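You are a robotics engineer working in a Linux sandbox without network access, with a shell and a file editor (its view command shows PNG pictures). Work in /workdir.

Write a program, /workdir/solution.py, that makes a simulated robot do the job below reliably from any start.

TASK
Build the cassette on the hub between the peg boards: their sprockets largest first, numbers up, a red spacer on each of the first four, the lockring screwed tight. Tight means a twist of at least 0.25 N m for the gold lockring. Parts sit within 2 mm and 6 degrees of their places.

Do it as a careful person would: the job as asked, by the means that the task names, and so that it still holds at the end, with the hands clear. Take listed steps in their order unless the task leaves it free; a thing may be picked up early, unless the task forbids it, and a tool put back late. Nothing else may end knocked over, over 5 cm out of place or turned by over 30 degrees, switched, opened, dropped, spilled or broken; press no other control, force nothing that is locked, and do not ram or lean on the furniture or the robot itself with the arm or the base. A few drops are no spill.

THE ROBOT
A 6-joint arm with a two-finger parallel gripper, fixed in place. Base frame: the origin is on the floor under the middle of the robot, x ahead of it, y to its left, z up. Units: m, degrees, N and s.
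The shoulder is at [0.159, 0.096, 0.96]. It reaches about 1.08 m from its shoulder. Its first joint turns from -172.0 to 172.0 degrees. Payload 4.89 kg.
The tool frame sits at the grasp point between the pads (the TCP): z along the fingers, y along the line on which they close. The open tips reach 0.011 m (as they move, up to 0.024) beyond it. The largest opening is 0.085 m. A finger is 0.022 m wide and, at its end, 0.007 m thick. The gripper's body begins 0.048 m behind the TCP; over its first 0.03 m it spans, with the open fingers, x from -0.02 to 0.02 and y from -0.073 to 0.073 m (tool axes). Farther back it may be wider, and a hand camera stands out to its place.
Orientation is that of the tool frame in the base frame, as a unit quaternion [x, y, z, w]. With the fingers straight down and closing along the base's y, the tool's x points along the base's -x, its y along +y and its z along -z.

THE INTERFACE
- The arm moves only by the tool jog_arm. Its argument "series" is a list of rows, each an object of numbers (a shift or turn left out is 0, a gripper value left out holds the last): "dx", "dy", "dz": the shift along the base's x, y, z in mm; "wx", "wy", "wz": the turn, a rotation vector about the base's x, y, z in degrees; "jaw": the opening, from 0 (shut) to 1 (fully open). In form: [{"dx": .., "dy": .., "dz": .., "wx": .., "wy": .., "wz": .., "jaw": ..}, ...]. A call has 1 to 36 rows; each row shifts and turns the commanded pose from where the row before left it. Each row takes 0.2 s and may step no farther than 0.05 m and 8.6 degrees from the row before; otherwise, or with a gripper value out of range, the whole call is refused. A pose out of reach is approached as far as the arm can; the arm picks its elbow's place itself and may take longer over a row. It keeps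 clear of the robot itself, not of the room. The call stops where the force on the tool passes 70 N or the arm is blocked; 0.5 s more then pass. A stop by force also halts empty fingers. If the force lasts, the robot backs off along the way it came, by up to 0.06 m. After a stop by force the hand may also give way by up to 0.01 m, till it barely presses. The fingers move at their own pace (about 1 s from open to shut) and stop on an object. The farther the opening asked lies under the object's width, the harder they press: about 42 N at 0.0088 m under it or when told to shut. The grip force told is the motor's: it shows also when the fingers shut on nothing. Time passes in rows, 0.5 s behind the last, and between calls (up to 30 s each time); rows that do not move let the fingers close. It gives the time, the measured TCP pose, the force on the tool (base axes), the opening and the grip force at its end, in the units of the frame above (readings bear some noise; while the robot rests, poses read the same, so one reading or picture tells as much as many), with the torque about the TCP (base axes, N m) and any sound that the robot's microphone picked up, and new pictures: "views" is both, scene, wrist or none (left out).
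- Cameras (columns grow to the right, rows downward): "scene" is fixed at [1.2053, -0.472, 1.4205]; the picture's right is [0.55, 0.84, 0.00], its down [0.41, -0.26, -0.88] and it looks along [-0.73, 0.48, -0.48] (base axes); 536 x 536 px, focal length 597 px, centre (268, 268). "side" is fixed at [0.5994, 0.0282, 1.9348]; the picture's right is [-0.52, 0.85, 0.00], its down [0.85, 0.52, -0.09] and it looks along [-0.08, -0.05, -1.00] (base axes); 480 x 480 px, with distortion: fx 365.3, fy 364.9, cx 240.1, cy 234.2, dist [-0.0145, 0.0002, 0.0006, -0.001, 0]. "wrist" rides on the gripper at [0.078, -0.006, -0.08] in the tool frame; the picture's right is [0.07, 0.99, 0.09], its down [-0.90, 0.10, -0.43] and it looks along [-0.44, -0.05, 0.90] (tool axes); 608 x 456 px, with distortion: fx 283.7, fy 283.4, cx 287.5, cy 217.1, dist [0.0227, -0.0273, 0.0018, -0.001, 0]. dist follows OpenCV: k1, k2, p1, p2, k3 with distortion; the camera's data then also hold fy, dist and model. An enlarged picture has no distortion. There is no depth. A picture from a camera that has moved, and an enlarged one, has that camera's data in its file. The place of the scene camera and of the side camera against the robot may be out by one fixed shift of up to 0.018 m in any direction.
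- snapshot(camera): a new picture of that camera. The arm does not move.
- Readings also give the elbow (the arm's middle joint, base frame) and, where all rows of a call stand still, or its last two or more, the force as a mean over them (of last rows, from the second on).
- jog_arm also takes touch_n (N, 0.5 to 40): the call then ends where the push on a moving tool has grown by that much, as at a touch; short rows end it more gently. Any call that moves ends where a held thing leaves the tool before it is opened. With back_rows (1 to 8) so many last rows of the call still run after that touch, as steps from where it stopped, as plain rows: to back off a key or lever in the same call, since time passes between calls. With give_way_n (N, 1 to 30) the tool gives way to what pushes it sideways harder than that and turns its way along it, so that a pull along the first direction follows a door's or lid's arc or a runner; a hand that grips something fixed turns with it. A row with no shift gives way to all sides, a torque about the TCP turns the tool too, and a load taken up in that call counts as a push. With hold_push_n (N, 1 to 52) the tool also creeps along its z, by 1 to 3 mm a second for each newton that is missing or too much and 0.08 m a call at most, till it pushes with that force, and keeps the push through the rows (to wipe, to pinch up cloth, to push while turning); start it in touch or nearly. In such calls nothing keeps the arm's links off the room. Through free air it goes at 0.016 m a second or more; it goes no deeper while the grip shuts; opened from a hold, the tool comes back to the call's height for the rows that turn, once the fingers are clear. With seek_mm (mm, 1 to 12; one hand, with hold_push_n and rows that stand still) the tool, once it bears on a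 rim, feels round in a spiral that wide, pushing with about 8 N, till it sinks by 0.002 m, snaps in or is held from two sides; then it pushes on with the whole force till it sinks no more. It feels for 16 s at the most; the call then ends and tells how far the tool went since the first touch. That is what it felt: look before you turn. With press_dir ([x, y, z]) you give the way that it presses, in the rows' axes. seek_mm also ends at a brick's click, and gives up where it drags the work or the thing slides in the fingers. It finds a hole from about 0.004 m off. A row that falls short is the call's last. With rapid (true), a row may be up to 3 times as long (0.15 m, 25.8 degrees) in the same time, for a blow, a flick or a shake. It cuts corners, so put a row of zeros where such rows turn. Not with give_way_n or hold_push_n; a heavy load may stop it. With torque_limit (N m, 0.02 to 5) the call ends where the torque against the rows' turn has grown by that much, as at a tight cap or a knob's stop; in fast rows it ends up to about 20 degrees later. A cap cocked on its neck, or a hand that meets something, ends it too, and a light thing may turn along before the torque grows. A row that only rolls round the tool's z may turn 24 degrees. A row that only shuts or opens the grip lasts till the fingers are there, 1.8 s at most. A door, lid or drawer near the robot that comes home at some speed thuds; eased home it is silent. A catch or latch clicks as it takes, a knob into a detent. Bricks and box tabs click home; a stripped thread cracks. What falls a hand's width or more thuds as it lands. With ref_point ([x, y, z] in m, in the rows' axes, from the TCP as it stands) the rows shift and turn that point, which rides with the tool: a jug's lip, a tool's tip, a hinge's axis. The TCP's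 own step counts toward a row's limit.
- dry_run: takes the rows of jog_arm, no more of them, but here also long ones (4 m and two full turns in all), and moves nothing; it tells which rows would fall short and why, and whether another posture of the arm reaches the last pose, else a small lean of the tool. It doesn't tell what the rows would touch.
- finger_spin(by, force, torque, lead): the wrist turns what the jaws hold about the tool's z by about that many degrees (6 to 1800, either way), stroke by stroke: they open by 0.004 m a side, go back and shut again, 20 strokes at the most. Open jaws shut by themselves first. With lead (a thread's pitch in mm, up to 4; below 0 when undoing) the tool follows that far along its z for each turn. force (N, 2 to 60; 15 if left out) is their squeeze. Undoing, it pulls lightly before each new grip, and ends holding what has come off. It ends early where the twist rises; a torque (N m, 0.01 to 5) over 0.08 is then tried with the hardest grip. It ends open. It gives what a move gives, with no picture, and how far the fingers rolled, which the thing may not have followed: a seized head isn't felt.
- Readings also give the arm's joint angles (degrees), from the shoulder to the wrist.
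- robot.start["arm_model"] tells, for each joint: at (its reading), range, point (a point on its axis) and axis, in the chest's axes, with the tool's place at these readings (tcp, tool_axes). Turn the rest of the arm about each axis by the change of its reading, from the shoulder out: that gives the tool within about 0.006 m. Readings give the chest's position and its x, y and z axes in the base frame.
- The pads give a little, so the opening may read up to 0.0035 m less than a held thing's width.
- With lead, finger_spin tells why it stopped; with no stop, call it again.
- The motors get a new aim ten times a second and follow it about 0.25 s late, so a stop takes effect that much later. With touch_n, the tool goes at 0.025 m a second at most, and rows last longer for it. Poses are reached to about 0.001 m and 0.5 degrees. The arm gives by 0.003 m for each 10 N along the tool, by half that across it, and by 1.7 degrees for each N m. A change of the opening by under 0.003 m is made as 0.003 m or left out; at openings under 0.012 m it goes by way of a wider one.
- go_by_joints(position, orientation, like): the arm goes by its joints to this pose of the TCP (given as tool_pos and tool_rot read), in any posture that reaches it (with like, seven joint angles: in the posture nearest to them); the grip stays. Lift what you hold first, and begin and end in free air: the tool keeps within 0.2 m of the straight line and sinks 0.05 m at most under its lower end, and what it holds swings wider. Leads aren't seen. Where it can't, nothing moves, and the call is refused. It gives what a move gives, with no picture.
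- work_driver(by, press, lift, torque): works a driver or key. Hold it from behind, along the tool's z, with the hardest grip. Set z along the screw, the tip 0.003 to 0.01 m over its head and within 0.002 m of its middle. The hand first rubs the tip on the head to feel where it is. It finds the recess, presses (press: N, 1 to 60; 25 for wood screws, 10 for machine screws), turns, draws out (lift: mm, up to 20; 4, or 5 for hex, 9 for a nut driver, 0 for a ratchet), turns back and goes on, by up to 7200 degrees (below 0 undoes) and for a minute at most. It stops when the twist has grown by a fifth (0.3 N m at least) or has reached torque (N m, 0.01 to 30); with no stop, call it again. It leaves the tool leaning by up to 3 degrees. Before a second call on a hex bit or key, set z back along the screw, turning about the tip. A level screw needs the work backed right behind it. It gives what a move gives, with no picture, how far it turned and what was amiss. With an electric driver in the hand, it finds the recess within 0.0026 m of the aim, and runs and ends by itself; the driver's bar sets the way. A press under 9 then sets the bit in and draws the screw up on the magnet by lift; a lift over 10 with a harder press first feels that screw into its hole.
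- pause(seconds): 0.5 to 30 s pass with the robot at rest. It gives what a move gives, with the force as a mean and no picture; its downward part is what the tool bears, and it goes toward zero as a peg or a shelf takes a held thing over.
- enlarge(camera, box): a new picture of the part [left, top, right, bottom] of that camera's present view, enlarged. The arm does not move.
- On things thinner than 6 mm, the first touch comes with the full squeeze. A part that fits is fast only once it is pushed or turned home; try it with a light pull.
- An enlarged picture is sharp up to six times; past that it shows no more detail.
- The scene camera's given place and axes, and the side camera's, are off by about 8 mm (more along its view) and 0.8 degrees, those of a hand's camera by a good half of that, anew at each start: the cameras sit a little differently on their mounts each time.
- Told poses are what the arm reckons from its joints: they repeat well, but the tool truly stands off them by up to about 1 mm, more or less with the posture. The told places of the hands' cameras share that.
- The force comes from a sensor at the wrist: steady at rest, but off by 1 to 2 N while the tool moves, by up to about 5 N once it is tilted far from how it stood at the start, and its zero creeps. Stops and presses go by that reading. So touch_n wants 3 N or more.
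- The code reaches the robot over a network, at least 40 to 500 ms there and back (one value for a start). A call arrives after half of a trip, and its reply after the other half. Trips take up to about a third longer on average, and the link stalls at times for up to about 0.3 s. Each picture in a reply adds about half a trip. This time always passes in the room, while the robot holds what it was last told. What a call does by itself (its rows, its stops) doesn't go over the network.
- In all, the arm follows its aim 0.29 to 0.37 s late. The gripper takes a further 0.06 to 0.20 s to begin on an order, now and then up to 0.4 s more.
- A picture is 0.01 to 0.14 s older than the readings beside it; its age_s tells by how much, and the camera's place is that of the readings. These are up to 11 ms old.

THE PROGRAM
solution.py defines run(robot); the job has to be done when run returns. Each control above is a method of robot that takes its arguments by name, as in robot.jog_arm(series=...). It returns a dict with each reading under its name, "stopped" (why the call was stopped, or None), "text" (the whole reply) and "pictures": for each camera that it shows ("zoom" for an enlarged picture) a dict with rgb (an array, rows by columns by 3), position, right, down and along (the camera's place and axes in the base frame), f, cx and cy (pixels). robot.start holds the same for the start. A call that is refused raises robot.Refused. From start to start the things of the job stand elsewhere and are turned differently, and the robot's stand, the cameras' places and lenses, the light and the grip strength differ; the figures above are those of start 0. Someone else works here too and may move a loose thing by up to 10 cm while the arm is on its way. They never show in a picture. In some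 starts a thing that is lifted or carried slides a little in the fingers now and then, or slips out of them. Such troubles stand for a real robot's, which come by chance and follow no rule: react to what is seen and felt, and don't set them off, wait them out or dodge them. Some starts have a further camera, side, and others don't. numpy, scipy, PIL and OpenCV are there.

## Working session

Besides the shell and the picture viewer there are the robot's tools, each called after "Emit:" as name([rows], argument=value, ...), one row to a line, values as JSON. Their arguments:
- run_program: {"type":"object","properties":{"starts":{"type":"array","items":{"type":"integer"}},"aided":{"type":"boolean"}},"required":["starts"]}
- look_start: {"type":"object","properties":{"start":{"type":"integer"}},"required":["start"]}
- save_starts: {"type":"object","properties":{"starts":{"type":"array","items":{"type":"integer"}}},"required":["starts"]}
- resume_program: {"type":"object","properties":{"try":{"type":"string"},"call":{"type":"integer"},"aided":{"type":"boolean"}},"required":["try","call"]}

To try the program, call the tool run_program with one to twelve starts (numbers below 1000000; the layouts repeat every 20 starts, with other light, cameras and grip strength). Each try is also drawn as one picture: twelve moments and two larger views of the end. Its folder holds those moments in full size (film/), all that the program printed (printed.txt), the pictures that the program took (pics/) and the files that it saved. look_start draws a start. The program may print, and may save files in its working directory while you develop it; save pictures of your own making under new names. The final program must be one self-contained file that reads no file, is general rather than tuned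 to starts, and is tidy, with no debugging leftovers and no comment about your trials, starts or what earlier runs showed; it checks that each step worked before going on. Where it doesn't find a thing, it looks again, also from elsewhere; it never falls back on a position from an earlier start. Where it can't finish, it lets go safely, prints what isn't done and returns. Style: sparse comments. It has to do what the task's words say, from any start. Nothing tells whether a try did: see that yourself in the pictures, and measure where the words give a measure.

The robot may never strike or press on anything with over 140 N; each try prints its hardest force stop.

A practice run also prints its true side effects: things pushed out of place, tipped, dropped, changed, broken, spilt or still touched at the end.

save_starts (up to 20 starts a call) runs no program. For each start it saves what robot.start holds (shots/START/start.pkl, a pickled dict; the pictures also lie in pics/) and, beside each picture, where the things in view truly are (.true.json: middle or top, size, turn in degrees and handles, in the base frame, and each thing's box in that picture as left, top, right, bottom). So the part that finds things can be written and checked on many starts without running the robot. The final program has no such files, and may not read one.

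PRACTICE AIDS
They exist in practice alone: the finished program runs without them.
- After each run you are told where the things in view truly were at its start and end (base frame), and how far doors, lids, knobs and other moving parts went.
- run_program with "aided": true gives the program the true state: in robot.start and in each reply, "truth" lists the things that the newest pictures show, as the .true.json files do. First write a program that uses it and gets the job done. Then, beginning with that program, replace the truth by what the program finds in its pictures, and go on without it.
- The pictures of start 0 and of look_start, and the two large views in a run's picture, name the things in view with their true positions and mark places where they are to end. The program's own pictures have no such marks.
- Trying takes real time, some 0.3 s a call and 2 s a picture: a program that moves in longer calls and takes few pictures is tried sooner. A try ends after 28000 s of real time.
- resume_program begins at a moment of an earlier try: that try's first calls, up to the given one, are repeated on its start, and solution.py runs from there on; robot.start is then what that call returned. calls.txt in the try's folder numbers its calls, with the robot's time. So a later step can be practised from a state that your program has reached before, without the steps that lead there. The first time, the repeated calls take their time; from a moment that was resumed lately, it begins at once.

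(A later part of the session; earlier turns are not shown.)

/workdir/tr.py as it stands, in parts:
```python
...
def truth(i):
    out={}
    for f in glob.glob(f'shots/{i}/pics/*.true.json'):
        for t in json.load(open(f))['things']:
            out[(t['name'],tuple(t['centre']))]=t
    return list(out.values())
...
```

```bash
cd /workdir && cat src/c_job.py
```

```text
# --------------------------------------------------------------------- job

def hand_points(opening):
    """Points on the outside of the fingers, the gripper's body and its camera, in the tool frame."""
    inner, tip = opening / 2, tip_reach(opening)
    boxes = [((-11, 11), (inner, inner + 8), (tip - 38, tip)),
             ((-20, 20), (inner - 8, inner + 26), (-48, tip - 38)),
             ((-20, 20), (0, 73), (-78, -48)),
             ((-40, 40), (0, 45), (-150, -78)),
             ((55, 100), (0, 28), (-110, -68))]
    points = np.vstack([np.stack(np.meshgrid(*[np.linspace(*span, 7) for span in box]), -1).reshape(-1, 3) for box in boxes])
    return np.vstack([points, points * [1, -1, 1]])


class Job:
    def __init__(self, robot):
        self.arm = Arm(robot)
        self.surveys = []
        self.emptied = []
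        self.held = None

    # ---- the hub

    def sweep(self, yaws, bench):
        """Blue things and red rings on the bench, seen from high up."""
        spacer = Part("spacer", 1.0)
        blues, reds = [], []
        for yaw in yaws:
            self.arm.go(upright(polar(440, yaw, bench + 350), yaw))
            view = self.arm.look()
            plane = spin(yaw, polar(620, yaw, bench + 25))
            blues += blue_spots(view, raised(plane, 20), 380)
            for score, pose in match_part(view, spacer, plane, 380, 1.5, (0.93, 1.0, 1.07), 12):
                ray = pose[:3, 3] - view.eye
                place = (view.eye + ray * (plane[2, 3] - view.eye[2]) / ray[2])[:2]
                if score > 0.3 and colour_fits(view, spacer, pose) and all(norm(place - red) > 40 for red in reds):
                    reds.append(place)
        return blues, reds

    def find_hub(self):
        side = 1 if self.arm.pose[1, 3] > 0 else -1
        bench = self.arm.reply["chest position"][2] * 1000 - 80
        for yaws in ((30, 0, -30), (-50, -15, 15, 50)):
            blues, reds = self.sweep(np.multiply(yaws, side), bench)
            options = []
            for spot in blues:
                near = np.array([red for red in reds if 70 < norm(red - spot[:2]) < 420])
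                if len(near) >= 2:
                    row = np.linalg.svd(near - near.mean(0))[2][0]
                    along = (near - spot[:2]) @ row
                    if along.min() < 0 < along.max():
                        yaw = wrap(np.degrees(np.arctan2(row[1], row[0])) + 90, 180)
                        options.append((len(near) - norm(near.mean(0) - spot[:2]) / 100, spot, yaw))
            log('sweep', np.round(blues).tolist(), np.round(reds).tolist(), options)
            if options and self.measure_hub(*best_of(options)[1:]):
                return
        raise Trouble("no hub was found between the peg boards")

    def measure_hub(self, spot, yaw):
        arm = self.arm
        eye = (upright((0, 0, 0), yaw) @ arm.mount)[:3, 3]
        arm.go(upright(spot + [0, 0, 270] - eye, yaw))
        score, flange = match(arm.look(spot, 75), frame(spot + [0, 0, 23]), 45, 0.7, circle(FLANGE_RADIUS),
                              np.arange(0.9, 1.16, 0.02))[0]
        if score < 0.5:
            return False
        guess = np.r_[flange[:2, 3], spot[2] + 23 + FLANGE_DEPTH]

        def view_from(pose, radius):
            arm.go(pose, rest=2)
            return arm.look(guess - [0, 0, 12], radius)

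        views = [view_from(upright(guess + offset, yaw), 48) for offset in ([0, 0, 170] - eye, [0, 0, 130])]
        first = guess
        guess = triangulate_hub(views, guess)
        if norm(guess - first) > 35:
            return False
        for turn, lean in ((0, (0, 0)), (80, (0, 0)), (0, (22, 0)), (0, (0, -18)), (0, (-22, 0)), (-80, (0, 0))):
            above = upright((0, 0, 58 if any(lean) else 45), 0)
            views.append(view_from(spin(yaw + turn, guess) @ frame(turn=(*lean, 0)) @ above, 38))
        support, fix, top, scale = calibrate(views, guess)
        log('hub', score, support, fix[:3, 3], top, 'guess', first - top, guess - top, scale, 'yaw', yaw)
        if support < 0.45:
            arm.go(upright(guess + [0, 0, 150], yaw))
            return False
        arm.fix, self.scale, self.yaw = fix, scale, yaw
        self.hub = spin(spline_angle(views, top, scale) + SPLINE_PITCH / 2, top)
        log('spline', yaw_of(self.hub), [float(spline_angle([v], top, scale)) for v in views[2:]])
        self.bench = top[2] - HUB_HEIGHT * scale
        self.level = top[2] - HUB_SEAT * scale
        self.floor = self.bench
        self.cruise = top[2] + 55
        return True

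    # ---- finding parts

    def travel(self, goal, **options):
        arm = self.arm
        height = max(self.cruise, min(goal[2, 3], arm.aim[2, 3]))
        way = [raised(pose, height - pose[2, 3]) for pose in (arm.aim, goal) if pose[2, 3] < height - 1]
        arm.go(*way, goal, **options)

    def survey(self, spots):
        self.surveys, self.emptied = [], []
        for spot in spots:
            middle = put(spin(self.yaw, (*self.hub[:2, 3], self.bench + 25)), (*spot, 0))
            self.travel(spin(self.yaw, middle) @ upright((-10, 0, 250), 0))
            self.surveys.append((self.arm.look(middle, 185), middle))

    def sightings(self, part, leans, sizes):
        """Likely poses of a part in the survey pictures, the best first."""
        options = []
        for view, middle in self.surveys:
            for lean in leans:
                options += [(score, pose) for score, pose in match_part(view, part, frame(middle) @ lean, 230, 0.9, sizes, 6)
                            if score > 0.33 and colour_fits(view, part, pose)]
        options.sort(key=lambda option: -option[0])
        log('sightings', [(round(s, 2), *np.round(p[:3, 3]).tolist()) for s, p in options[:5]])
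        return [pose for _, pose in options]

    def find(self, part):
        for spots in ((), ((-40, -190), (-40, 0), (-40, 190))):
            if spots:
                self.survey(spots)
            looks = 0
            for rough in self.sightings(part, tilts(0), np.arange(0.93, 1.11, 0.027)):
                place = rough[:2, 3]
                if looks == 2 or any(norm(place - other) < 25 for other in self.emptied + [self.hub[:2, 3]]):
                    continue
                looks += 1
                self.emptied.append(place)
                self.travel(upright((*place, self.cruise), self.yaw), rest=2)
                view = self.arm.look(rough[:3, 3], part.radius + 18)
                support, pose = locate(view, part, rough, 16)
                log(part.name, 'found', support, pose[:3, 3], 'tilt', tilt_of(pose), 'yaw', yaw_of(pose))
                if support > 0.8 * part.clear and colour_fits(view, part, pose):
                    return pose
        raise Trouble(f"the {part.name} was not found")

    # ---- picking

    def grasps(self, part, pose):
        """(tool pose, width) pairs that take a part by its rim, the best first."""
        width, back, first = 2 * part.radius, 0.0, self.yaw - yaw_of(pose)
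        depth = part.band - 2 if part.kind == "lockring" else part.band + 4
        if part.teeth:
            # The toothed rim bears on the pads like a twelve-sided ring.
            corner = part.radius - 0.65
            width, first = 2 * corner * np.cos(np.radians(15)), 15
            if width > OPENING - 3:
                width, back, first = 2 * (corner - 12 * np.tan(np.radians(15))), 12 + 11, 0
        options = []
        for turn in first + np.arange(0, 360, 30):
            tool = pose @ spin(turn) @ upright((-back, 0, tip_reach(width) - depth), 0)
            swing = abs(wrap(heading(tool) - self.yaw, 360))
            if swing < 100:
                options.append((swing, tool, width))
        options.sort(key=lambda option: option[0])
        return [option[1:] for option in options]

    def pick(self, part, pose):
        arm = self.arm
        tool, width = self.grasps(part, pose)[0]
        held = inv(tool) @ pose
        arm.grip(width + 9)
        self.travel(raised(tool, 14), rest=2)
        support, seen = locate(arm.look(pose[:3, 3], part.radius + 7), part, pose, 6)
        log(' near', support, seen[:3, 3] - pose[:3, 3], tilt_of(seen))
        if support < 0.8 * part.clear or norm(seen[:3, 3] - pose[:3, 3]) > 3:
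            raise Trouble(f"the {part.name} has moved")
        tool = frame(seen[:3, 3] - pose[:3, 3]) @ tool
        arm.settle(raised(tool, 10))
        arm.go(frame((0, 0, tool[2, 3] - arm.aim[2, 3])) @ arm.aim, step=2, touch_n=4)
        log(' at', arm.pose[:3, 3] - tool[:3, 3], arm.force)
        arm.grip(0)
        log(' shut', arm.opening, 'expect', width, arm.force, arm.reply['grasp_force'])
        if abs(arm.opening - width) > 5:
            raise Trouble(f"the fingers missed the {part.name}")
        self.held, self.width = held, arm.opening
        arm.go(raised(arm.aim, 12), step=4, rest=0)

    def check_grip(self, part):
        """Measures anew how the part sits in the fingers, and gives its pose."""
        arm = self.arm
        view = arm.look((arm.pose @ self.held)[:3, 3], part.radius + 8)
        support, pose = locate(view, part, arm.pose @ self.held, 9)
        new = inv(arm.pose) @ pose
        log(' hand', support, new[:3, 3] - self.held[:3, 3], turn_between(self.held, new), 'w', arm.opening, 'vs hub', pose[:3, 3] - self.hub[:3, 3], tilt_of(pose), 'F', arm.force)
        if support < 0.75 * part.clear:
            raise Trouble(f"the {part.name} is not seen in the fingers")
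        self.held = new
        return pose

    # ---- placing

    def mouth(self, part):
        """The hub's top, turned as the held part has to be."""
        yaw = yaw_of(upright((0, 0, 0), self.yaw) @ self.held)
        if part.teeth:
            yaw -= wrap(yaw - yaw_of(self.hub), SPLINE_PITCH)
        return spin(yaw, self.hub[:3, 3])

    def tool_for(self, part, mouth, height, back=0.0, dip=0.0):
        """The tool pose that holds the part's underside over the hub, set back and with its near edge dipped."""
        offset = frame(polar(-back, self.yaw, height), polar(-dip, self.yaw + 90))
        return frame(mouth[:3, 3]) @ offset @ spin(yaw_of(mouth), (0, 0, part.height)) @ inv(self.held)

    def thread_on(self, part):
        """Starts the held part on the hub. A thin sprocket is hooked on by its near edge first."""
        arm = self.arm
        hook = part.teeth and part.height == part.band
        if hook:
            path = [(5, 2, 6), (0.3, 2, 6), (0.3, -0.7, 6), (-1.5, -0.5, 3), (-3, 0, 0)]
        else:
            path = [(4, 0, 0), (-3 if part.kind == "lockring" else -part.height - 0.5, 0, 0)]
        mouth = self.mouth(part)
        self.travel(self.tool_for(part, mouth, 14, *path[0][1:]), rest=2)
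        for _ in range(5):
            self.check_grip(part)
            arm.settle(self.tool_for(part, mouth, *path[0]))
            log(' start', (arm.pose - self.tool_for(part, mouth, *path[0]))[:3, 3])
            arm.move(*[self.tool_for(part, mouth, *point) for point in path[1:]], step=1, rest=2, touch_n=8)
            log(' in', arm.reply['stopped'])
            pose = self.check_grip(part)
            under = put(pose, (0, 0, -part.height)) - mouth[:3, 3]
            if under[2] < path[-1][0] + 1.3 and norm(under[:2]) < 1.5 and tilt_of(pose) < 5:
                return mouth
            arm.go(raised(arm.aim, 8), step=2, rest=2)
        raise Trouble(f"the {part.name} does not go onto the hub")

    def slide_down(self, part, mouth):
        arm = self.arm
        tool = self.tool_for(part, mouth, 0)
        tips = put(tool, hand_points(self.width))[:, 2].min()
        height = max(self.level - mouth[2, 3], self.floor - tips) + 0.8
        now = put(arm.pose @ self.held, (0, 0, -part.height))[2] - mouth[2, 3]
        arm.move(raised(tool, now), raised(tool, min(now, height)), step=1.5, touch_n=7)
        log(' down', height, arm.pose[:3, 3] - raised(tool, height)[:3, 3], arm.force, arm.reply['stopped'])
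        self.let_go()

    def let_go(self):
        self.arm.grip(self.arm.opening + 9)
        self.held = None

    def seat_of(self, part):
        return frame((*self.hub[:2, 3], self.level + (part.band if part.kind == "lockring" else part.height)))

    def seated(self, part):
        """Whether the part is seen in its place on the hub."""
        seat = self.seat_of(part)
        for turn in (0, 50, -50):
            self.travel(upright(self.hub[:3, 3] + [0, 0, 55], self.yaw + turn), rest=2)
            view = self.arm.look(seat[:3, 3], part.radius + 8)
            support, pose = fit_on_hub(view, part, seat, self.hub)
            log(' seat', support, pose[:3, 3] - seat[:3, 3], tilt_of(pose), 'depth', (self.hub[2, 3] - pose[2, 3]) / self.scale)
            if support > 0.35 and norm(pose[:3, 3] - seat[:3, 3]) < 1.5 and tilt_of(pose) < 3:
                return True
        return False

    def screw_down(self, part, mouth):
        arm = self.arm
        arm.move(self.tool_for(part, mouth, part.band - part.height), step=0.7, touch_n=4)
        self.check_grip(part)
        self.held = None
        for _ in range(6):
            arm.read(arm.robot.finger_spin(by=1800, force=30, torque=0.45, lead=1.0))
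            arm.aim = arm.pose.copy()
            log(' spin', arm.reply['text'][arm.reply['text'].find('fingers rolled'):].replace('\n', ' | '), arm.pose[:3, 3] - mouth[:3, 3])
            if arm.reply["stopped"]:
                break

    def install(self, part):
        for _ in range(4):
            try:
                self.pick(part, self.find(part))
                mouth = self.thread_on(part)
                if part.kind == "lockring":
                    self.screw_down(part, mouth)
                else:
                    self.slide_down(part, mouth)
            except Trouble as trouble:
                log('TROUBLE', trouble, self.arm.pose[:3, 3] - self.hub[:3, 3], self.arm.opening)
                self.let_go()
                self.arm.grip(OPENING)
            if self.seated(part):
                self.level += part.height
                if part.teeth:
                    self.floor = self.level
                return
        raise Trouble(f"the {part.name} could not be put in its place")

    def build(self):
        self.find_hub()
        self.survey(((-40, -190), (-40, 190)))
        parts = []
        for k, teeth in enumerate(TEETH):
            parts.append(Part("sprocket", self.scale, teeth))
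            if k < SPACERS:
                parts.append(Part("spacer", self.scale))
        for part in parts + [Part("lockring", self.scale)]:
            self.install(part)


def run(robot):
    try:
        Job(robot).build()
        print("The cassette is built and its lockring is tight.")
    except Trouble as trouble:
        print("not done:", trouble)
```

```bash
cd /workdir && ls runs; for s in 7 3; do echo == $s; cat runs/006_start$s/printed.txt | head -50; cat runs/006_start$s/log.txt | cut -c1-260; done
```

```text
002_start0
003_start0
004_start1
004_start11
004_start16
004_start2
004_start3
004_start5
004_start7
004_start9
005_start0
006_start1
006_start2
006_start3
006_start5
006_start7
006_start9
== 7
not done: the 21T sprocket could not be put in its place
   #view 0 t=2.5
   #view 1 t=6.4
   #view 2 t=10.4
sweep [[545.0, -36.0, 925.0], [544.0, -45.0, 925.0], [806.0, -580.0, 925.0], [543.0, -56.0, 925.0]] [[451.0, 130.0], [487.0, 57.0], [513.0, -197.0], [534.0, -272.0], [812.0, -516.0]] [(3.404014985658289, array([545.41, -36.36, 924.9 ]), 10.036885199796927), (3
   #view 3 t=15.2
   #view 4 t=17.5
   #view 5 t=20.1
   #view 6 t=23.0
   #view 7 t=27.0
   #view 8 t=30.9
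   #view 9 t=33.5
   #view 10 t=36.1
   #view 11 t=40.1
hub 0.98 0.74 [-2.42 -1.08  0.45] [554.64 -46.18 976.3 ] guess [1.96 1.47 9.8 ] [1.38 1.62 2.52] 1.01 yaw 10.04
spline 43.50 [23.75, 23.25, 24.25, 23.25, 23.5, 23.5]
   #view 12 t=45.1
   #view 13 t=50.3
sightings [(0.63, 665.0, -322.0, 922.0), (0.52, 689.0, 55.0, 889.0), (0.5, 686.0, 152.0, 870.0)]
   #view 14 t=60.8
21T sprocket found 0.88 [ 667.15 -322.2   920.26] tilt 0.16 yaw 118.54
   #view 15 t=65.3
 near 0.83 [ 0.39  0.01 -0.04] 0.15
 at [-0.46  0.1   0.71] [0.4 0.  1.5]
   NOTE 71.10 stopped in row 2: the held thing left the tool; the commanded pose is now the measured one
 shut 47.90 expect 79.35 [-0.57  0.11  2.18] 4.20
TROUBLE the fingers missed the 21T sprocket [  89.66 -274.62  -47.9 ] 47.90
   #view 16 t=80.1
 seat 0.13 [-0.07  0.32 -0.6 ] 0.39 depth 26.90
   #view 17 t=83.4
 seat 0.15 [-0.02  0.07 -0.3 ] 1.05 depth 26.60
   #view 18 t=88.0
 seat 0.15 [ 0.42 -0.06 -2.07] 0.48 depth 28.35
sightings [(0.63, 665.0, -322.0, 922.0), (0.52, 689.0, 55.0, 889.0), (0.5, 686.0, 152.0, 870.0)]
   #view 19 t=95.2
21T sprocket found 0.60 [703.64  51.83 877.19] tilt 0.71 yaw 74.31
   #view 20 t=112.8
 near 0.53 [ 0.83 -0.02 -2.61] 0.15
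 at [ 0.4  -0.52 -0.01] [0.3 0.2 1.6]
 shut 81.30 expect 79.35 [-0.61  0.41  2.97] 32.00
   #view 21 t=136.8
 hand 0.37 [ 3.17 -0.24  0.44] [  0.22   0.1  -51.32] w 81.30 vs hub [-4.66 -2.55 15.79] 6.03 F [0.18 0.61 0.76]
TROUBLE the 21T sprocket is not seen in the fingers [-23.67 -10.28  21.47] 81.30
   #view 22 t=153.8
 seat 0.15 [-0.06 -0.01  4.57] 0.61 depth 21.77
   #view 23 t=157.1
 seat 0.15 [ 0.02 -0.34  3.24] 0.69 depth 23.09
   #view 24 t=161.8
 seat 0.16 [-0.1  -0.24  2.79] 0.77 depth 23.54
sightings [(0.63, 665.0, -322.0, 922.0), (0.52, 689.0, 55.0, 889.0), (0.5, 686.0, 152.0, 870.0)]
   #view 25 t=169.8
21T sprocket found 0.31 [683.   149.71 861.14] tilt 25.36 yaw 109.79
   #view 26 t=188.0
   #view 27 t=191.3
   #view 28 t=194.8
sightings [(0.56, 696.0, -321.0, 922.0), (0.48, 686.0, 153.0, 870.0)]
   #view 29 t=207.9
21T sprocket found 0.85 [ 698.45 -321.06  920.26] tilt 0.13 yaw 0.41
   #view 30 t=212.3
 near 0.76 [ 0.03  0.07 -0.07] 0.18
 at [-0.19 -0.04  0.45] [ 0.3 -0.1  1.5]
 shut 78.90 expect 79.35 [-0.75 -0.19  1.93] 31.90
   NOTE 221.20 stopped in row 3: the held thing left the tool; the commanded pose is now the measured one
TROUBLE stopped in row 3: the held thing left the tool; the commanded pose is now the measured one [ 120.16 -275.02  -36.5 ] 52.90
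   #view 31 t=230.1
 seat 0.17 [ 0.   -0.17  2.24] 0.70 depth 24.08
   #view 32 t=233.4
 seat 0.17 [-0.04 -0.11  3.78] 0.65 depth 22.55
   #view 33 t=238.1
 seat 0.17 [ 0.06 -0.17  1.3 ] 0.26 depth 25.01
sightings [(0.56, 696.0, -321.0, 922.0), (0.48, 686.0, 153.0, 870.0)]
   #view 34 t=247.8
21T sprocket found 0.32 [682.98 149.6  860.75] tilt 25.66 yaw 110.14
   #view 35 t=266.3
   #view 36 t=269.7
   #view 37 t=273.0
sightings [(0.49, 687.0, 153.0, 870.0)]
   #view 38 t=283.4
21T sprocket found 0.31 [683.1  149.49 860.64] tilt 26.02 yaw 109.86
TROUBLE the 21T sprocket was not found [131.94 198.9   56.41] 85.20
   #view 39 t=303.5
 seat 0.16 [0.06 0.05 1.12] 0.66 depth 25.19
   #view 40 t=306.8
 seat 0.15 [-0.2   0.02  4.02] 0.64 depth 22.32
   #view 41 t=311.4
 seat 0.17 [0.22 0.06 3.16] 0.82 depth 23.16
== 3
not done: the 21T sprocket could not be put in its place
   #view 0 t=3.5
   #view 1 t=7.4
   #view 2 t=11.3
sweep [[517.0, -264.0, 925.0], [850.0, -151.0, 925.0], [511.0, -274.0, 925.0], [877.0, -278.0, 925.0]] [[443.0, -98.0], [441.0, -28.0], [427.0, -527.0]] [(2.0774107628017675, array([ 516.8 , -263.83,  925.  ]), -1.8189922018094933), (2.0660197523333625, array(
   #view 3 t=15.3
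   #view 4 t=17.5
   #view 5 t=20.1
   #view 6 t=22.9
   #view 7 t=26.7
   #view 8 t=30.6
   #view 9 t=33.0
   #view 10 t=35.4
   #view 11 t=39.2
hub 0.98 0.77 [ 1.36 -0.92 -6.98] [ 522.51 -276.02  986.69] guess [ 3.36 -0.45 -0.49] [ 3.6  -1.43 -6.94] 1.03 yaw -1.82
spline 28.25 [8.25, 8.25, 8.5, 8.75, 8.25, 8.25]
   #view 12 t=44.1
   #view 13 t=49.1
sightings [(0.54, 680.0, -213.0, 897.0), (0.54, 558.0, 52.0, 931.0), (0.51, 681.0, -232.0, 897.0), (0.36, 688.0, -117.0, 887.0)]
   #view 14 t=57.7
21T sprocket found 0.55 [ 691.41 -219.8   887.47] tilt 1.29 yaw 24.92
   #view 15 t=74.2
 near 0.32 [-2.23 -0.19 -2.68] 1.56
TROUBLE the 21T sprocket has moved [146.97  57.84 -78.9 ] 85.30
   #view 16 t=91.4
 seat 0.14 [ 0.17  0.12 -0.32] 0.42 depth 26.61
   #view 17 t=94.5
 seat 0.12 [ 0.19  0.01 -0.17] 0.83 depth 26.46
   #view 18 t=99.0
 seat 0.15 [ 0.13  0.1  -0.35] 0.61 depth 26.64
sightings [(0.54, 680.0, -213.0, 897.0), (0.54, 558.0, 52.0, 931.0), (0.51, 681.0, -232.0, 897.0), (0.36, 688.0, -117.0, 887.0)]
   #view 19 t=108.8
21T sprocket found 0.79 [559.08  52.92 929.46] tilt 0.08 yaw 102.37
   #view 20 t=113.1
 near 0.80 [ 0.   -0.11  0.25] 0.14
 at [-0.12 -0.27  0.41] [-0.1  0.4 -0.9]
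 shut 80.50 expect 81.37 [-1.28  0.23  0.91] 29.40
   #view 21 t=126.5
 hand 0.41 [-7.63 -0.19  8.41] [-10.06  10.81 -85.26] w 76.40 vs hub [ 6.45 -3.47  8.4 ] 7.99 F [-0.36  0.44 -2.15]
TROUBLE the 21T sprocket is not seen in the fingers [-23.32   8.13  20.19] 76.40
   #view 22 t=143.6
 seat 0.16 [-0.01  0.19 -0.11] 0.67 depth 26.41
   #view 23 t=146.7
 seat 0.16 [ 0.23 -0.08 -0.17] 1.48 depth 26.47
   #view 24 t=151.3
 seat 0.19 [ 0.45 -0.25 -1.21] 0.44 depth 27.48
sightings [(0.54, 680.0, -213.0, 897.0), (0.54, 558.0, 52.0, 931.0), (0.51, 681.0, -232.0, 897.0), (0.36, 688.0, -117.0, 887.0)]
   #view 25 t=159.8
21T sprocket found 0.31 [ 696.48 -119.95  865.78] tilt 29.17 yaw 90.59
   #view 26 t=177.7
   #view 27 t=180.9
   #view 28 t=184.2
sightings [(0.69, 680.0, -223.0, 897.0), (0.49, 679.0, -213.0, 897.0), (0.48, 680.0, -233.0, 897.0), (0.37, 694.0, -120.0, 887.0), (0.34, 694.0, -123.0, 887.0)]
   #view 29 t=196.1
21T sprocket found 0.55 [ 691.52 -220.22  886.99] tilt 1.47 yaw 24.94
   #view 30 t=213.8
 near 0.34 [-2.05  0.16 -2.31] 1.70
TROUBLE the 21T sprocket has moved [146.27  57.57 -80.32] 85.30
   #view 31 t=232.7
 seat 0.16 [ 0.18  0.   -0.81] 0.98 depth 27.09
   #view 32 t=235.8
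 seat 0.16 [ 0.6   0.47 -1.74] 1.61 depth 27.98
   #view 33 t=240.3
 seat 0.16 [-0.01 -0.04 -0.45] 0.18 depth 26.73
sightings [(0.69, 680.0, -223.0, 897.0), (0.49, 679.0, -213.0, 897.0), (0.48, 680.0, -233.0, 897.0), (0.37, 694.0, -120.0, 887.0), (0.34, 694.0, -123.0, 887.0)]
   #view 34 t=251.2
21T sprocket found 0.31 [ 696.   -119.91  866.31] tilt 28.03 yaw 90.42
   #view 35 t=269.9
   #view 36 t=273.2
   #view 37 t=276.4
sightings [(0.68, 680.0, -223.0, 897.0), (0.46, 673.0, -239.0, 906.0), (0.42, 688.0, -216.0, 887.0), (0.36, 689.0, -123.0, 887.0), (0.34, 703.0, -119.0, 877.0)]
   #view 38 t=288.2
21T sprocket found 0.55 [ 691.53 -220.13  887.18] tilt 1.38 yaw 59.27
   #view 39 t=305.7
 near 0.33 [-2.54 -0.01 -2.02] 1.51
TROUBLE the 21T sprocket has moved [146.39  56.28 -80.23] 85.30
   #view 40 t=324.5
 seat 0.15 [ 0.24 -0.01 -0.75] 0.71 depth 27.03
   #view 41 t=327.6
 seat 0.15 [ 0.56  0.47 -1.49] 1.38 depth 27.74
   #view 42 t=332.1
 seat 0.17 [ 0.05 -0.06 -0.32] 0.51 depth 26.61
```

```bash
cd /workdir && for s in 5; do echo == $s; cat runs/006_start$s/printed.txt | head -50; cat runs/006_start$s/log.txt | cut -c1-260; done; echo == 1; tail -60 runs/006_start1/log.txt | cut -c1-260
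```

```text
== 5
not done: a pose was out of reach
   #view 0 t=1.9
   #view 1 t=5.6
   #view 2 t=9.2
sweep [[743.0, -120.0, 925.0], [741.0, -118.0, 925.0]] [[645.0, -4.0], [854.0, -102.0]] [(1.3228309102098708, array([ 743.42, -120.38,  924.9 ]), 64.84156865723361), (1.343941413231725, array([ 741.03, -117.99,  924.9 ]), 64.84156865723361)]
   #view 3 t=14.8
   #view 4 t=16.6
   #view 5 t=18.8
   #view 6 t=21.2
   #view 7 t=24.8
   #view 8 t=28.4
   #view 9 t=30.5
   #view 10 t=32.7
   #view 11 t=36.3
hub 0.99 0.76 [-2.34 -6.51  6.41] [ 735.28 -117.34  992.78] guess [ 0.93  2.72 -6.68] [0.59 2.86 8.68] 0.97 yaw 64.84
spline 39.00 [20.0, 19.5, 19.0, 18.5, 18.75, 19.0]
   NOTE 40.50 out of reach, approached as far as the arm can: row 10 (row 10: joint 3 at its end (1 is at the shoulder); short by 0.018 m and 6.0 degrees)
== 1
13T sprocket found 0.80 [573.45 -31.93 901.19] tilt 0.08 yaw -93.94
   #view 59 t=370.0
 near 0.73 [-0.13  0.19  0.26] 0.09
 at [-0.33  0.32 -0.45] [-0.1  1.1  0.7]
 shut 52.40 expect 52.58 [-0.25  0.87  1.  ] 31.40
   #view 60 t=386.1
 hand 0.37 [ 0.86 -0.22 -4.57] [-3.91 -2.02 -0.06] w 52.40 vs hub [-2.46  0.21 19.96] 9.56 F [-0.33  0.63 -0.09]
TROUBLE the 13T sprocket is not seen in the fingers [-2.66  0.22 30.33] 52.40
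   #view 61 t=399.6
 seat 0.17 [ 0.46 -0.08  2.71] 1.30 depth 2.83
   #view 62 t=402.8
 seat 0.20 [-0.11  0.14  3.25] 1.40 depth 2.29
   #view 63 t=407.3
 seat 0.17 [ 0.44 -0.64  2.77] 1.34 depth 2.77
sightings [(0.55, 575.0, -30.0, 897.0), (0.39, 566.0, -110.0, 897.0), (0.37, 621.0, -503.0, 906.0), (0.35, 660.0, -165.0, 914.0), (0.35, 634.0, -518.0, 897.0)]
   #view 64 t=413.9
13T sprocket found 0.24 [ 570.51 -116.84  887.09] tilt 40.86 yaw -20.30
   #view 65 t=426.9
13T sprocket found 0.18 [ 799.33 -161.27  901.43] tilt 34.05 yaw 76.99
   #view 66 t=441.1
   #view 67 t=444.3
   #view 68 t=447.5
sightings [(0.38, 567.0, -111.0, 897.0)]
   #view 69 t=454.8
13T sprocket found 0.21 [ 573.68 -118.16  876.33] tilt 34.53 yaw 117.67
TROUBLE the 13T sprocket was not found [-62.58 205.15  54.94] 85.10
   #view 70 t=469.9
 seat 0.18 [-0.51  0.14  4.41] 0.51 depth 1.16
   #view 71 t=473.0
 seat 0.21 [0.57 0.33 1.39] 0.36 depth 4.13
   #view 72 t=477.5
 seat 0.15 [-0.14  0.29  4.74] 0.71 depth 0.83
sightings [(0.38, 567.0, -111.0, 897.0)]
   #view 73 t=485.7
   #view 74 t=488.9
   #view 75 t=492.1
sightings [(0.38, 567.0, -111.0, 897.0)]
   #view 76 t=499.3
13T sprocket found 0.21 [ 573.31 -118.05  877.57] tilt 35.02 yaw -75.82
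TROUBLE the 13T sprocket was not found [-62.99 204.63  54.61] 85.10
   #view 77 t=514.1
 seat 0.18 [-0.3   0.05  4.68] 0.49 depth 0.89
   #view 78 t=517.2
 seat 0.21 [0.51 0.28 2.  ] 1.78 depth 3.52
   #view 79 t=521.7
 seat 0.16 [-0.02 -0.09  3.93] 1.17 depth 1.63
sightings [(0.38, 567.0, -111.0, 897.0)]
   #view 80 t=529.8
   #view 81 t=533.0
   #view 82 t=536.2
sightings [(0.39, 566.0, -110.0, 897.0)]
   #view 83 t=543.3
13T sprocket found 0.24 [ 573.33 -114.45  882.58] tilt 21.54 yaw 121.19
TROUBLE the 13T sprocket was not found [-63.42 204.17  54.69] 85.10
   #view 84 t=558.2
 seat 0.18 [0.52 0.05 2.24] 0.99 depth 3.29
   #view 85 t=561.4
 seat 0.20 [0.63 0.48 1.46] 0.44 depth 4.06
   #view 86 t=565.9
 seat 0.16 [-0.24  0.15  4.22] 0.94 depth 1.34
```

```bash
cd /workdir && cat mont.py; ls runs/006_start1/pics | head; cat > vw.py <<'E'
import sys,glob,subprocess
run=sys.argv[1]; idx=[int(a) for a in sys.argv[2:]]
fs=sorted(glob.glob(f'runs/{run}/pics/*_zoom.png'))
n=len(idx); cols=min(n,3) if n!=4 else 2
subprocess.run(['python3','mont.py','view/a.png',str(cols),str(800 if n<=2 else 640 if n==4 else 520)]+[fs[i] for i in idx])
E
python3 vw.py 006_start1 59 60 61 62
```

```text
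import sys, cv2, numpy as np
def mont(ims, out, cols, size=None, labels=None):
    if size: ims=[cv2.resize(i,None,fx=size/max(i.shape[:2]),fy=size/max(i.shape[:2]),interpolation=cv2.INTER_AREA) for i in ims]
    h=max(i.shape[0] for i in ims); w=max(i.shape[1] for i in ims)
    rows=(len(ims)+cols-1)//cols
    M=np.zeros((rows*h,cols*w,3),np.uint8)
    for k,i in enumerate(ims):
        if i.ndim==2: i=cv2.cvtColor(i,cv2.COLOR_GRAY2BGR)
        i=np.ascontiguousarray(i)
        if labels: cv2.putText(i,str(labels[k]),(3,14),0,0.5,(0,255,255),1)
        M[k//cols*h:k//cols*h+i.shape[0],k%cols*w:k%cols*w+i.shape[1]]=i
    cv2.imwrite(out,M)
if __name__=='__main__':
    out,cols,size=sys.argv[1],int(sys.argv[2]),int(sys.argv[3]); fs=sys.argv[4:]
    mont([cv2.imread(f) for f in fs],out,cols,size or None,[f.split('/')[-1][:-4] for f in fs])
000_scene.json
000_scene.png
000_side.json
000_side.png
000_wrist.json
000_wrist.png
001_wrist.json
001_wrist.png
003_zoom.json
003_zoom.png
```

View /workdir/view/a.png

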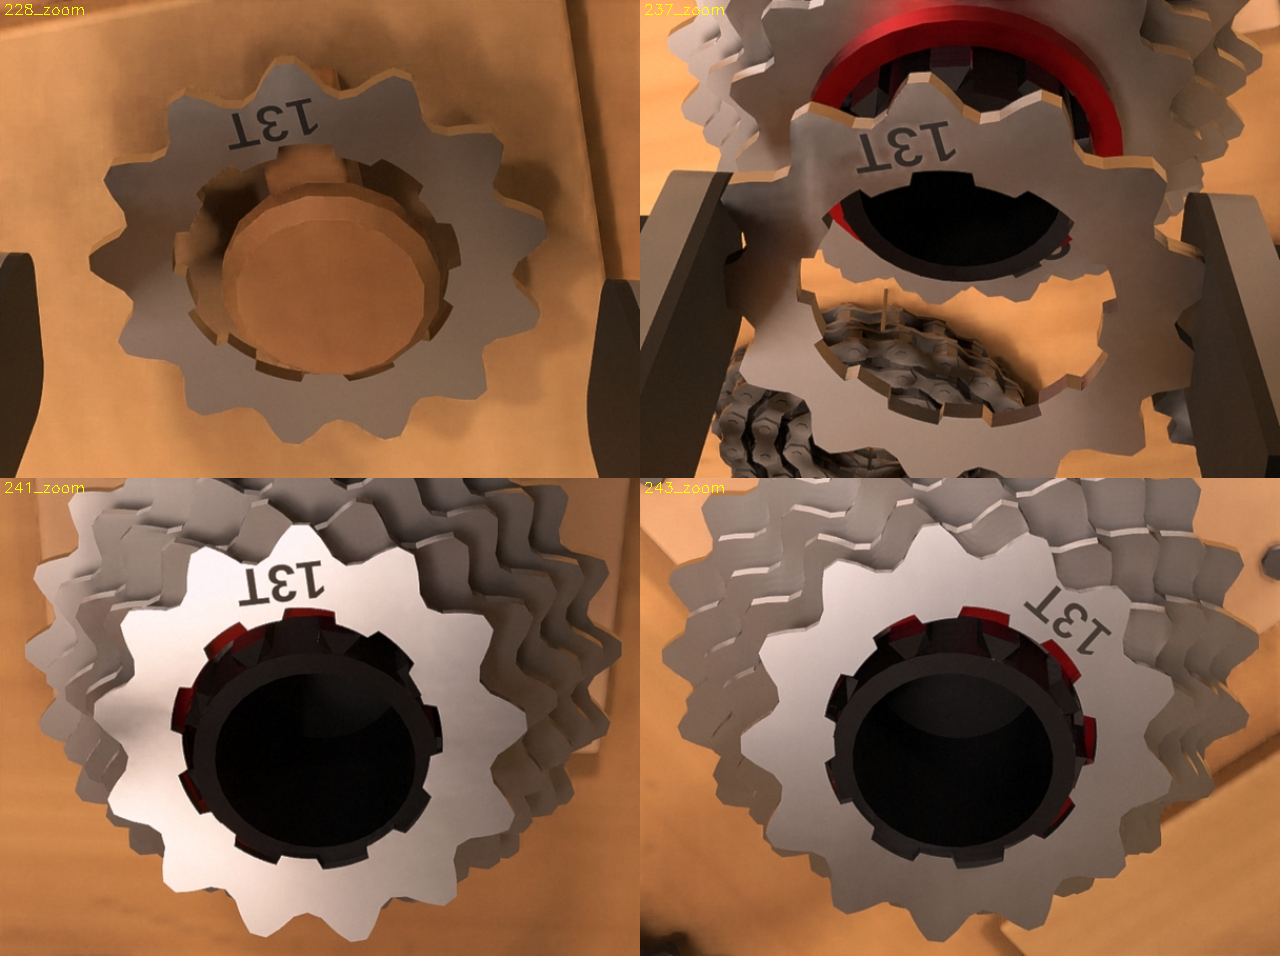

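```bash
cd /workdir && python3 - <<'E'
import glob,subprocess
f7=sorted(glob.glob('runs/006_start7/pics/*_zoom.png')); f3=sorted(glob.glob('runs/006_start3/pics/*_zoom.png'))
subprocess.run(['python3','mont.py','view/a.png','3','520',f7[14],f7[15],f7[19],f7[20],f3[14],f3[15],f3[19],f3[20],f3[21]])
E
cat tr.py; python3 - <<'E'
import sys; sys.path.insert(0,'/workdir')
from tr import *
t=truth(3)
for k,v in t.items(): print(k,v)
E
```

```text
import json,glob,sys
def truth(i):
    out={}
    for f in glob.glob(f'shots/{i}/pics/*.true.json'):
        for t in json.load(open(f))['things']:
            out[(t['name'],tuple(t['centre']))]=t
    return list(out.values())
if __name__=='__main__':
  for i in map(int,sys.argv[1:]):
    print('==',i)
    for t in sorted(truth(i),key=lambda t:t['name']):
        print(t['name'][:22].ljust(22),t['centre'],t['size'],t['yaw'],t['tilt'],t['foot_top_z'],{k:v for k,v in t.items() if k not in('name','centre','size','yaw','tilt','foot_top_z','box')} or '')Traceback (most recent call last):
  File "<stdin>", line 4, in <module>
AttributeError: 'list' object has no attribute 'items'
```

View /workdir/view/a.png

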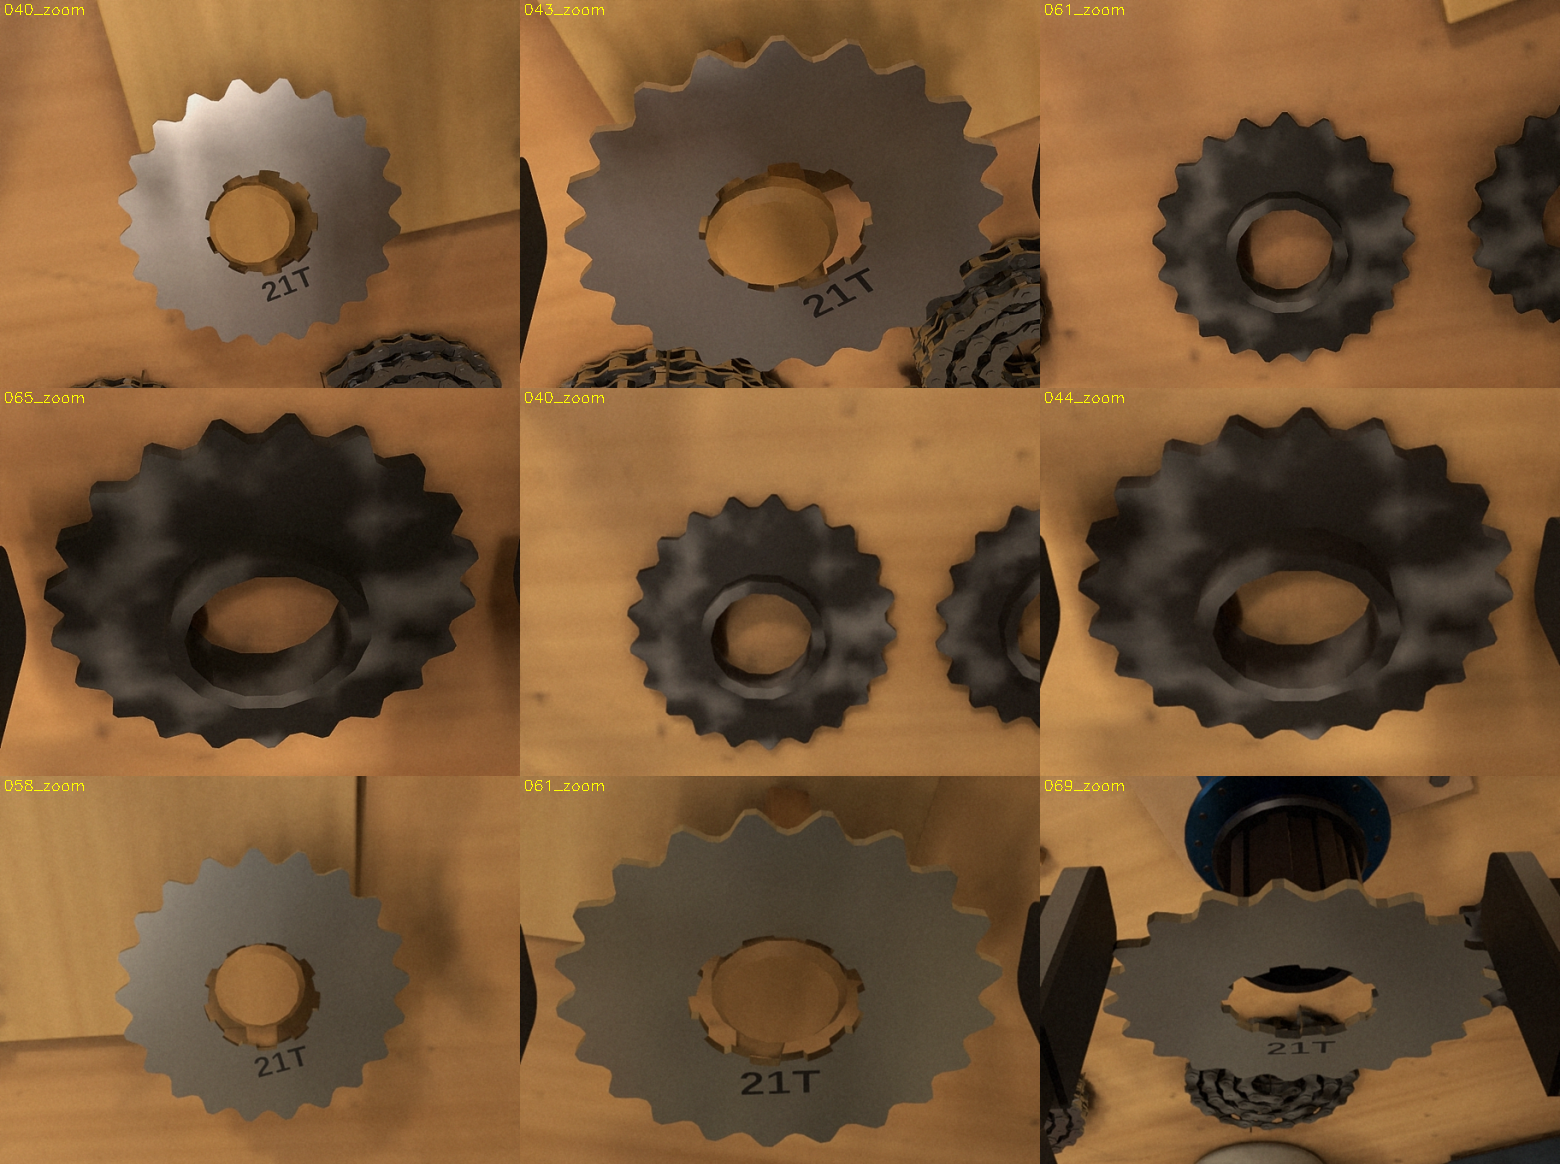

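```bash
cd /workdir && python3 tr.py 3 7 | cut -c1-170; python3 - <<'E'
import sys; sys.path.insert(0,'/workdir')
from tr import *
for i in range(20):
    t=truth(i)
    a=[x for x in t if '21' in x['name']]
    h=[x for x in t if 'hub' in x['name']]
    print(i,[(x['centre'],x['size'],x['yaw']) for x in a],[(x['name'],x['centre'],x['size']) for x in h][:1])
E
```

```text
== 3
0 [] []
1 [] []
2 [] []
3 [] []
4 [] []
5 [] []
6 [] []
7 [] []
8 [] []
9 [] []
10 [] []
11 [] []
12 [] []
13 [] []
14 [] []
15 [] []
16 [] []
17 [] []
18 [] []
19 [] []Traceback (most recent call last):
  File "/workdir/tr.py", line 12, in <module>
    print(t['name'][:22].ljust(22),t['centre'],t['size'],t['yaw'],t['tilt'],t['foot_top_z'],{k:v for k,v in t.items() if k not in('name','centre','size','yaw','tilt','foot_top_z','box')} or '')
                                               ~^^^^^^^^
KeyError: 'size'
```

```bash
cd /workdir && python3 - <<'E'
import sys; sys.path.insert(0,'/workdir')
from tr import *
for x in truth(3): print({k:v for k,v in x.items() if k!='box'})
E
```

```text
{'name': 'twenty-one tooth sprocket', 'centre': [0.555, 0.046, 0.925], 'size': [0.081, 0.081, 0.002], 'yaw': 102.0, 'tilt': 0, 'foot_top_z': [0.924, 0.926]}
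{'name': 'red cassette spacer', 'centre': [0.447, -0.034, 0.899], 'size': [0.04, 0.04, 0.003], 'yaw': -98.0, 'tilt': 0, 'foot_top_z': [0.898, 0.901]}
{'name': 'nineteen tooth sprocket', 'centre': [0.569, -0.517, 0.925], 'size': [0.074, 0.074, 0.002], 'yaw': -105.0, 'tilt': 0, 'foot_top_z': [0.924, 0.926]}
{'name': 'red cassette spacer', 'centre': [0.445, -0.103, 0.899], 'size': [0.04, 0.04, 0.003], 'yaw': 101.0, 'tilt': 0, 'foot_top_z': [0.898, 0.901]}
{'name': 'seventeen tooth sprocket', 'centre': [0.549, -0.083, 0.899], 'size': [0.066, 0.066, 0.002], 'yaw': -82.0, 'tilt': 0, 'foot_top_z': [0.898, 0.9]}
{'name': 'red cassette spacer', 'centre': [0.474, -0.545, 0.899], 'size': [0.04, 0.04, 0.003], 'yaw': -67.0, 'tilt': 0, 'foot_top_z': [0.898, 0.901]}
{'name': 'fifteen tooth sprocket', 'centre': [0.54, -0.398, 0.899], 'size': [0.059, 0.059, 0.002], 'yaw': -83.0, 'tilt': 0, 'foot_top_z': [0.898, 0.9]}
{'name': 'red cassette spacer', 'centre': [0.455, -0.468, 0.899], 'size': [0.04, 0.04, 0.003], 'yaw': -103.0, 'tilt': 0, 'foot_top_z': [0.898, 0.901]}
{'name': 'thirteen tooth sprocket', 'centre': [0.45, 0.045, 0.899], 'size': [0.051, 0.051, 0.002], 'yaw': -81.0, 'tilt': 0, 'foot_top_z': [0.898, 0.9]}
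{'name': 'eleven tooth sprocket', 'centre': [0.436, -0.389, 0.9], 'size': [0.044, 0.044, 0.005], 'yaw': 109.0, 'tilt': 0, 'foot_top_z': [0.898, 0.903]}
{'name': 'gold lockring', 'centre': [0.405, -0.241, 0.886], 'size': [0.037, 0.037, 0.017], 'yaw': -112.0, 'tilt': 0, 'foot_top_z': [0.877, 0.894]}
{'name': 'rim gauge arm', 'centre': [0.747, 0.027, 1.016], 'handles': [[0.706, 0.005, 1.017]], 'moves': 'turns', 'axis': [0.0, 0.0, -1.0], 'pivot': [0.75, 0.028, 0.997], 'now': 60.0, 'shut_open': [0.0, 60.0]}
{'name': 'rim gauge feeler', 'centre': [0.808, 0.06, 1.017], 'moves': 'slides', 'axis': [-0.88, -0.48, 0.0], 'now': -0.0, 'shut_open': [0.0, 0.006]}
{'name': 'bare wheel', 'centre': [0.882, 0.115, 1.217], 'handles': [[0.649, 0.121, 1.217]], 'moves': 'turns', 'axis': [-0.03, -1.0, 0.0], 'pivot': [0.882, 0.115, 1.217], 'now': -0.0, 'shut_open': [0.0, 360.0]}
{'name': 'peg board', 'centre': [0.498, -0.027, 0.903], 'size': [0.213, 0.167, 0.051], 'yaw': -91.0, 'tilt': 0, 'foot_top_z': [0.877, 0.928]}
{'name': 'greasy cog', 'centre': [0.696, -0.12, 0.884], 'size': [0.077, 0.077, 0.013], 'yaw': 179.0, 'tilt': 0, 'foot_top_z': [0.877, 0.89]}
```

```bash
cd /workdir && python3 - <<'E'
import sys; sys.path.insert(0,'/workdir')
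from tr import *
for i in range(20):
    t=truth(i)
    a=[x for x in t if 'twenty' in x['name']]
    h=[x for x in t if 'peg board' in x['name']]
    print(i,[(x['centre'],x['size'],x['yaw']) for x in a],[(x['centre'],x['size'],x['yaw']) for x in h])
E
grep -h "^hub" runs/*/log.txt; ls runs/004_start3 runs/006_start3; head -30 runs/004_start3/printed.txt; cat runs/006_start3/printed.txt
```

```text
0 [([0.629, 0.256, 0.932], [0.085, 0.085, 0.002], -96.0)] [([0.673, -0.27, 0.909], [0.224, 0.175, 0.053], -80.0)]
1 [([0.686, -0.038, 0.928], [0.086, 0.086, 0.002], 77.0)] []
2 [([0.723, -0.432, 0.918], [0.082, 0.082, 0.002], 78.0)] []
3 [([0.555, 0.046, 0.925], [0.081, 0.081, 0.002], 102.0)] [([0.498, -0.027, 0.903], [0.213, 0.167, 0.051], -91.0)]
4 [([0.552, -0.542, 0.936], [0.085, 0.085, 0.002], 96.0)] [([0.57, 0.047, 0.913], [0.222, 0.174, 0.053], -89.0)]
5 [([0.797, -0.444, 0.937], [0.083, 0.083, 0.002], -89.0)] []
6 [([0.71, 0.15, 0.936], [0.085, 0.085, 0.002], -90.0)] [([0.685, -0.3, 0.914], [0.224, 0.176, 0.054], -90.0)]
7 [([0.667, -0.322, 0.92], [0.086, 0.086, 0.002], 118.0)] [([0.504, 0.156, 0.897], [0.225, 0.176, 0.054], -64.0)]
8 [([0.593, 0.223, 0.937], [0.084, 0.084, 0.002], -110.0)] [([0.598, -0.253, 0.914], [0.222, 0.174, 0.053], -78.0)]
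9 [([0.658, -0.13, 0.939], [0.087, 0.087, 0.002], -102.0)] [([0.588, -0.196, 0.916], [0.228, 0.178, 0.055], -102.0)]
10 [([0.58, 0.044, 0.927], [0.085, 0.085, 0.002], 114.0)] [([0.548, -0.45, 0.904], [0.224, 0.175, 0.054], -100.0)]
11 [([0.513, -0.048, 0.921], [0.081, 0.081, 0.002], 97.0)] [([0.462, -0.122, 0.899], [0.213, 0.167, 0.051], -88.0)]
12 [([0.578, 0.156, 0.925], [0.085, 0.085, 0.002], 91.0)] [([0.535, 0.069, 0.902], [0.223, 0.174, 0.053], -81.0)]
13 [([0.605, 0.172, 0.934], [0.084, 0.084, 0.002], 117.0)] [([0.559, 0.091, 0.912], [0.22, 0.172, 0.053], -83.0)]
14 [([0.635, -0.492, 0.938], [0.087, 0.087, 0.002], -91.0)] [([0.528, 0.078, 0.915], [0.228, 0.178, 0.054], -95.0)]
15 [([0.66, -0.063, 0.929], [0.086, 0.086, 0.002], -68.0)] [([0.608, -0.142, 0.906], [0.226, 0.177, 0.054], -87.0)]
16 [([0.742, 0.076, 0.924], [0.081, 0.081, 0.002], -78.0)] [([0.631, -0.485, 0.902], [0.213, 0.166, 0.051], -90.0)]
17 [([0.657, -0.318, 0.94], [0.087, 0.087, 0.002], 131.0)] [([0.509, 0.164, 0.916], [0.227, 0.178, 0.054], -81.0)]
18 [([0.597, 0.136, 0.931], [0.082, 0.082, 0.002], -65.0)] [([0.61, -0.387, 0.909], [0.215, 0.169, 0.052], -85.0)]
19 [([0.714, -0.091, 0.928], [0.083, 0.083, 0.002], -136.0)] []
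hub 0.98 0.77 [-0.34  0.06 -0.39] [ 629.67 -314.59  984.8 ] guess [-2.16  1.61  1.5 ] [-0.7   1.34 -2.67] 1.01 yaw -6.11
hub 0.98 0.85 [0.85 2.33 3.35] [ 674.03 -186.08  972.24] guess [-1.03 -1.63 13.96] [-2.13 -1.17  3.19] 0.96 yaw 5.02
hub 0.98 0.77 [ 1.36 -0.92 -6.98] [ 522.51 -276.02  986.69] guess [ 3.36 -0.45 -0.49] [ 3.6  -1.43 -6.94] 1.03 yaw -1.82
hub 0.99 0.76 [-2.34 -6.51  6.41] [ 735.28 -117.34  992.78] guess [ 0.93  2.72 -6.68] [0.59 2.86 8.68] 0.97 yaw 64.84
hub 0.98 0.74 [-2.42 -1.08  0.45] [554.64 -46.18 976.3 ] guess [1.96 1.47 9.8 ] [1.38 1.62 2.52] 1.01 yaw 10.04
hub 0.97 0.79 [-0.67 -2.66  6.8 ] [ 593.43 -390.24  996.77] guess [ -0.5    1.81 -10.57] [-0.61  1.42  7.87] 1.02 yaw -5.07
runs/004_start3:
calls.txt
film
film.png
log.pkl
pics
printed.txt
rec.pkl
solution.py

runs/006_start3:
calls.txt
film
film.png
log.txt
pics
printed.txt
solution.py
views.pkl
hub [ 0.52248139 -0.27741131  0.982     ] [ 0.48409091 -0.24427273  0.90263636]
not done: the 21T sprocket could not be put in its place
```

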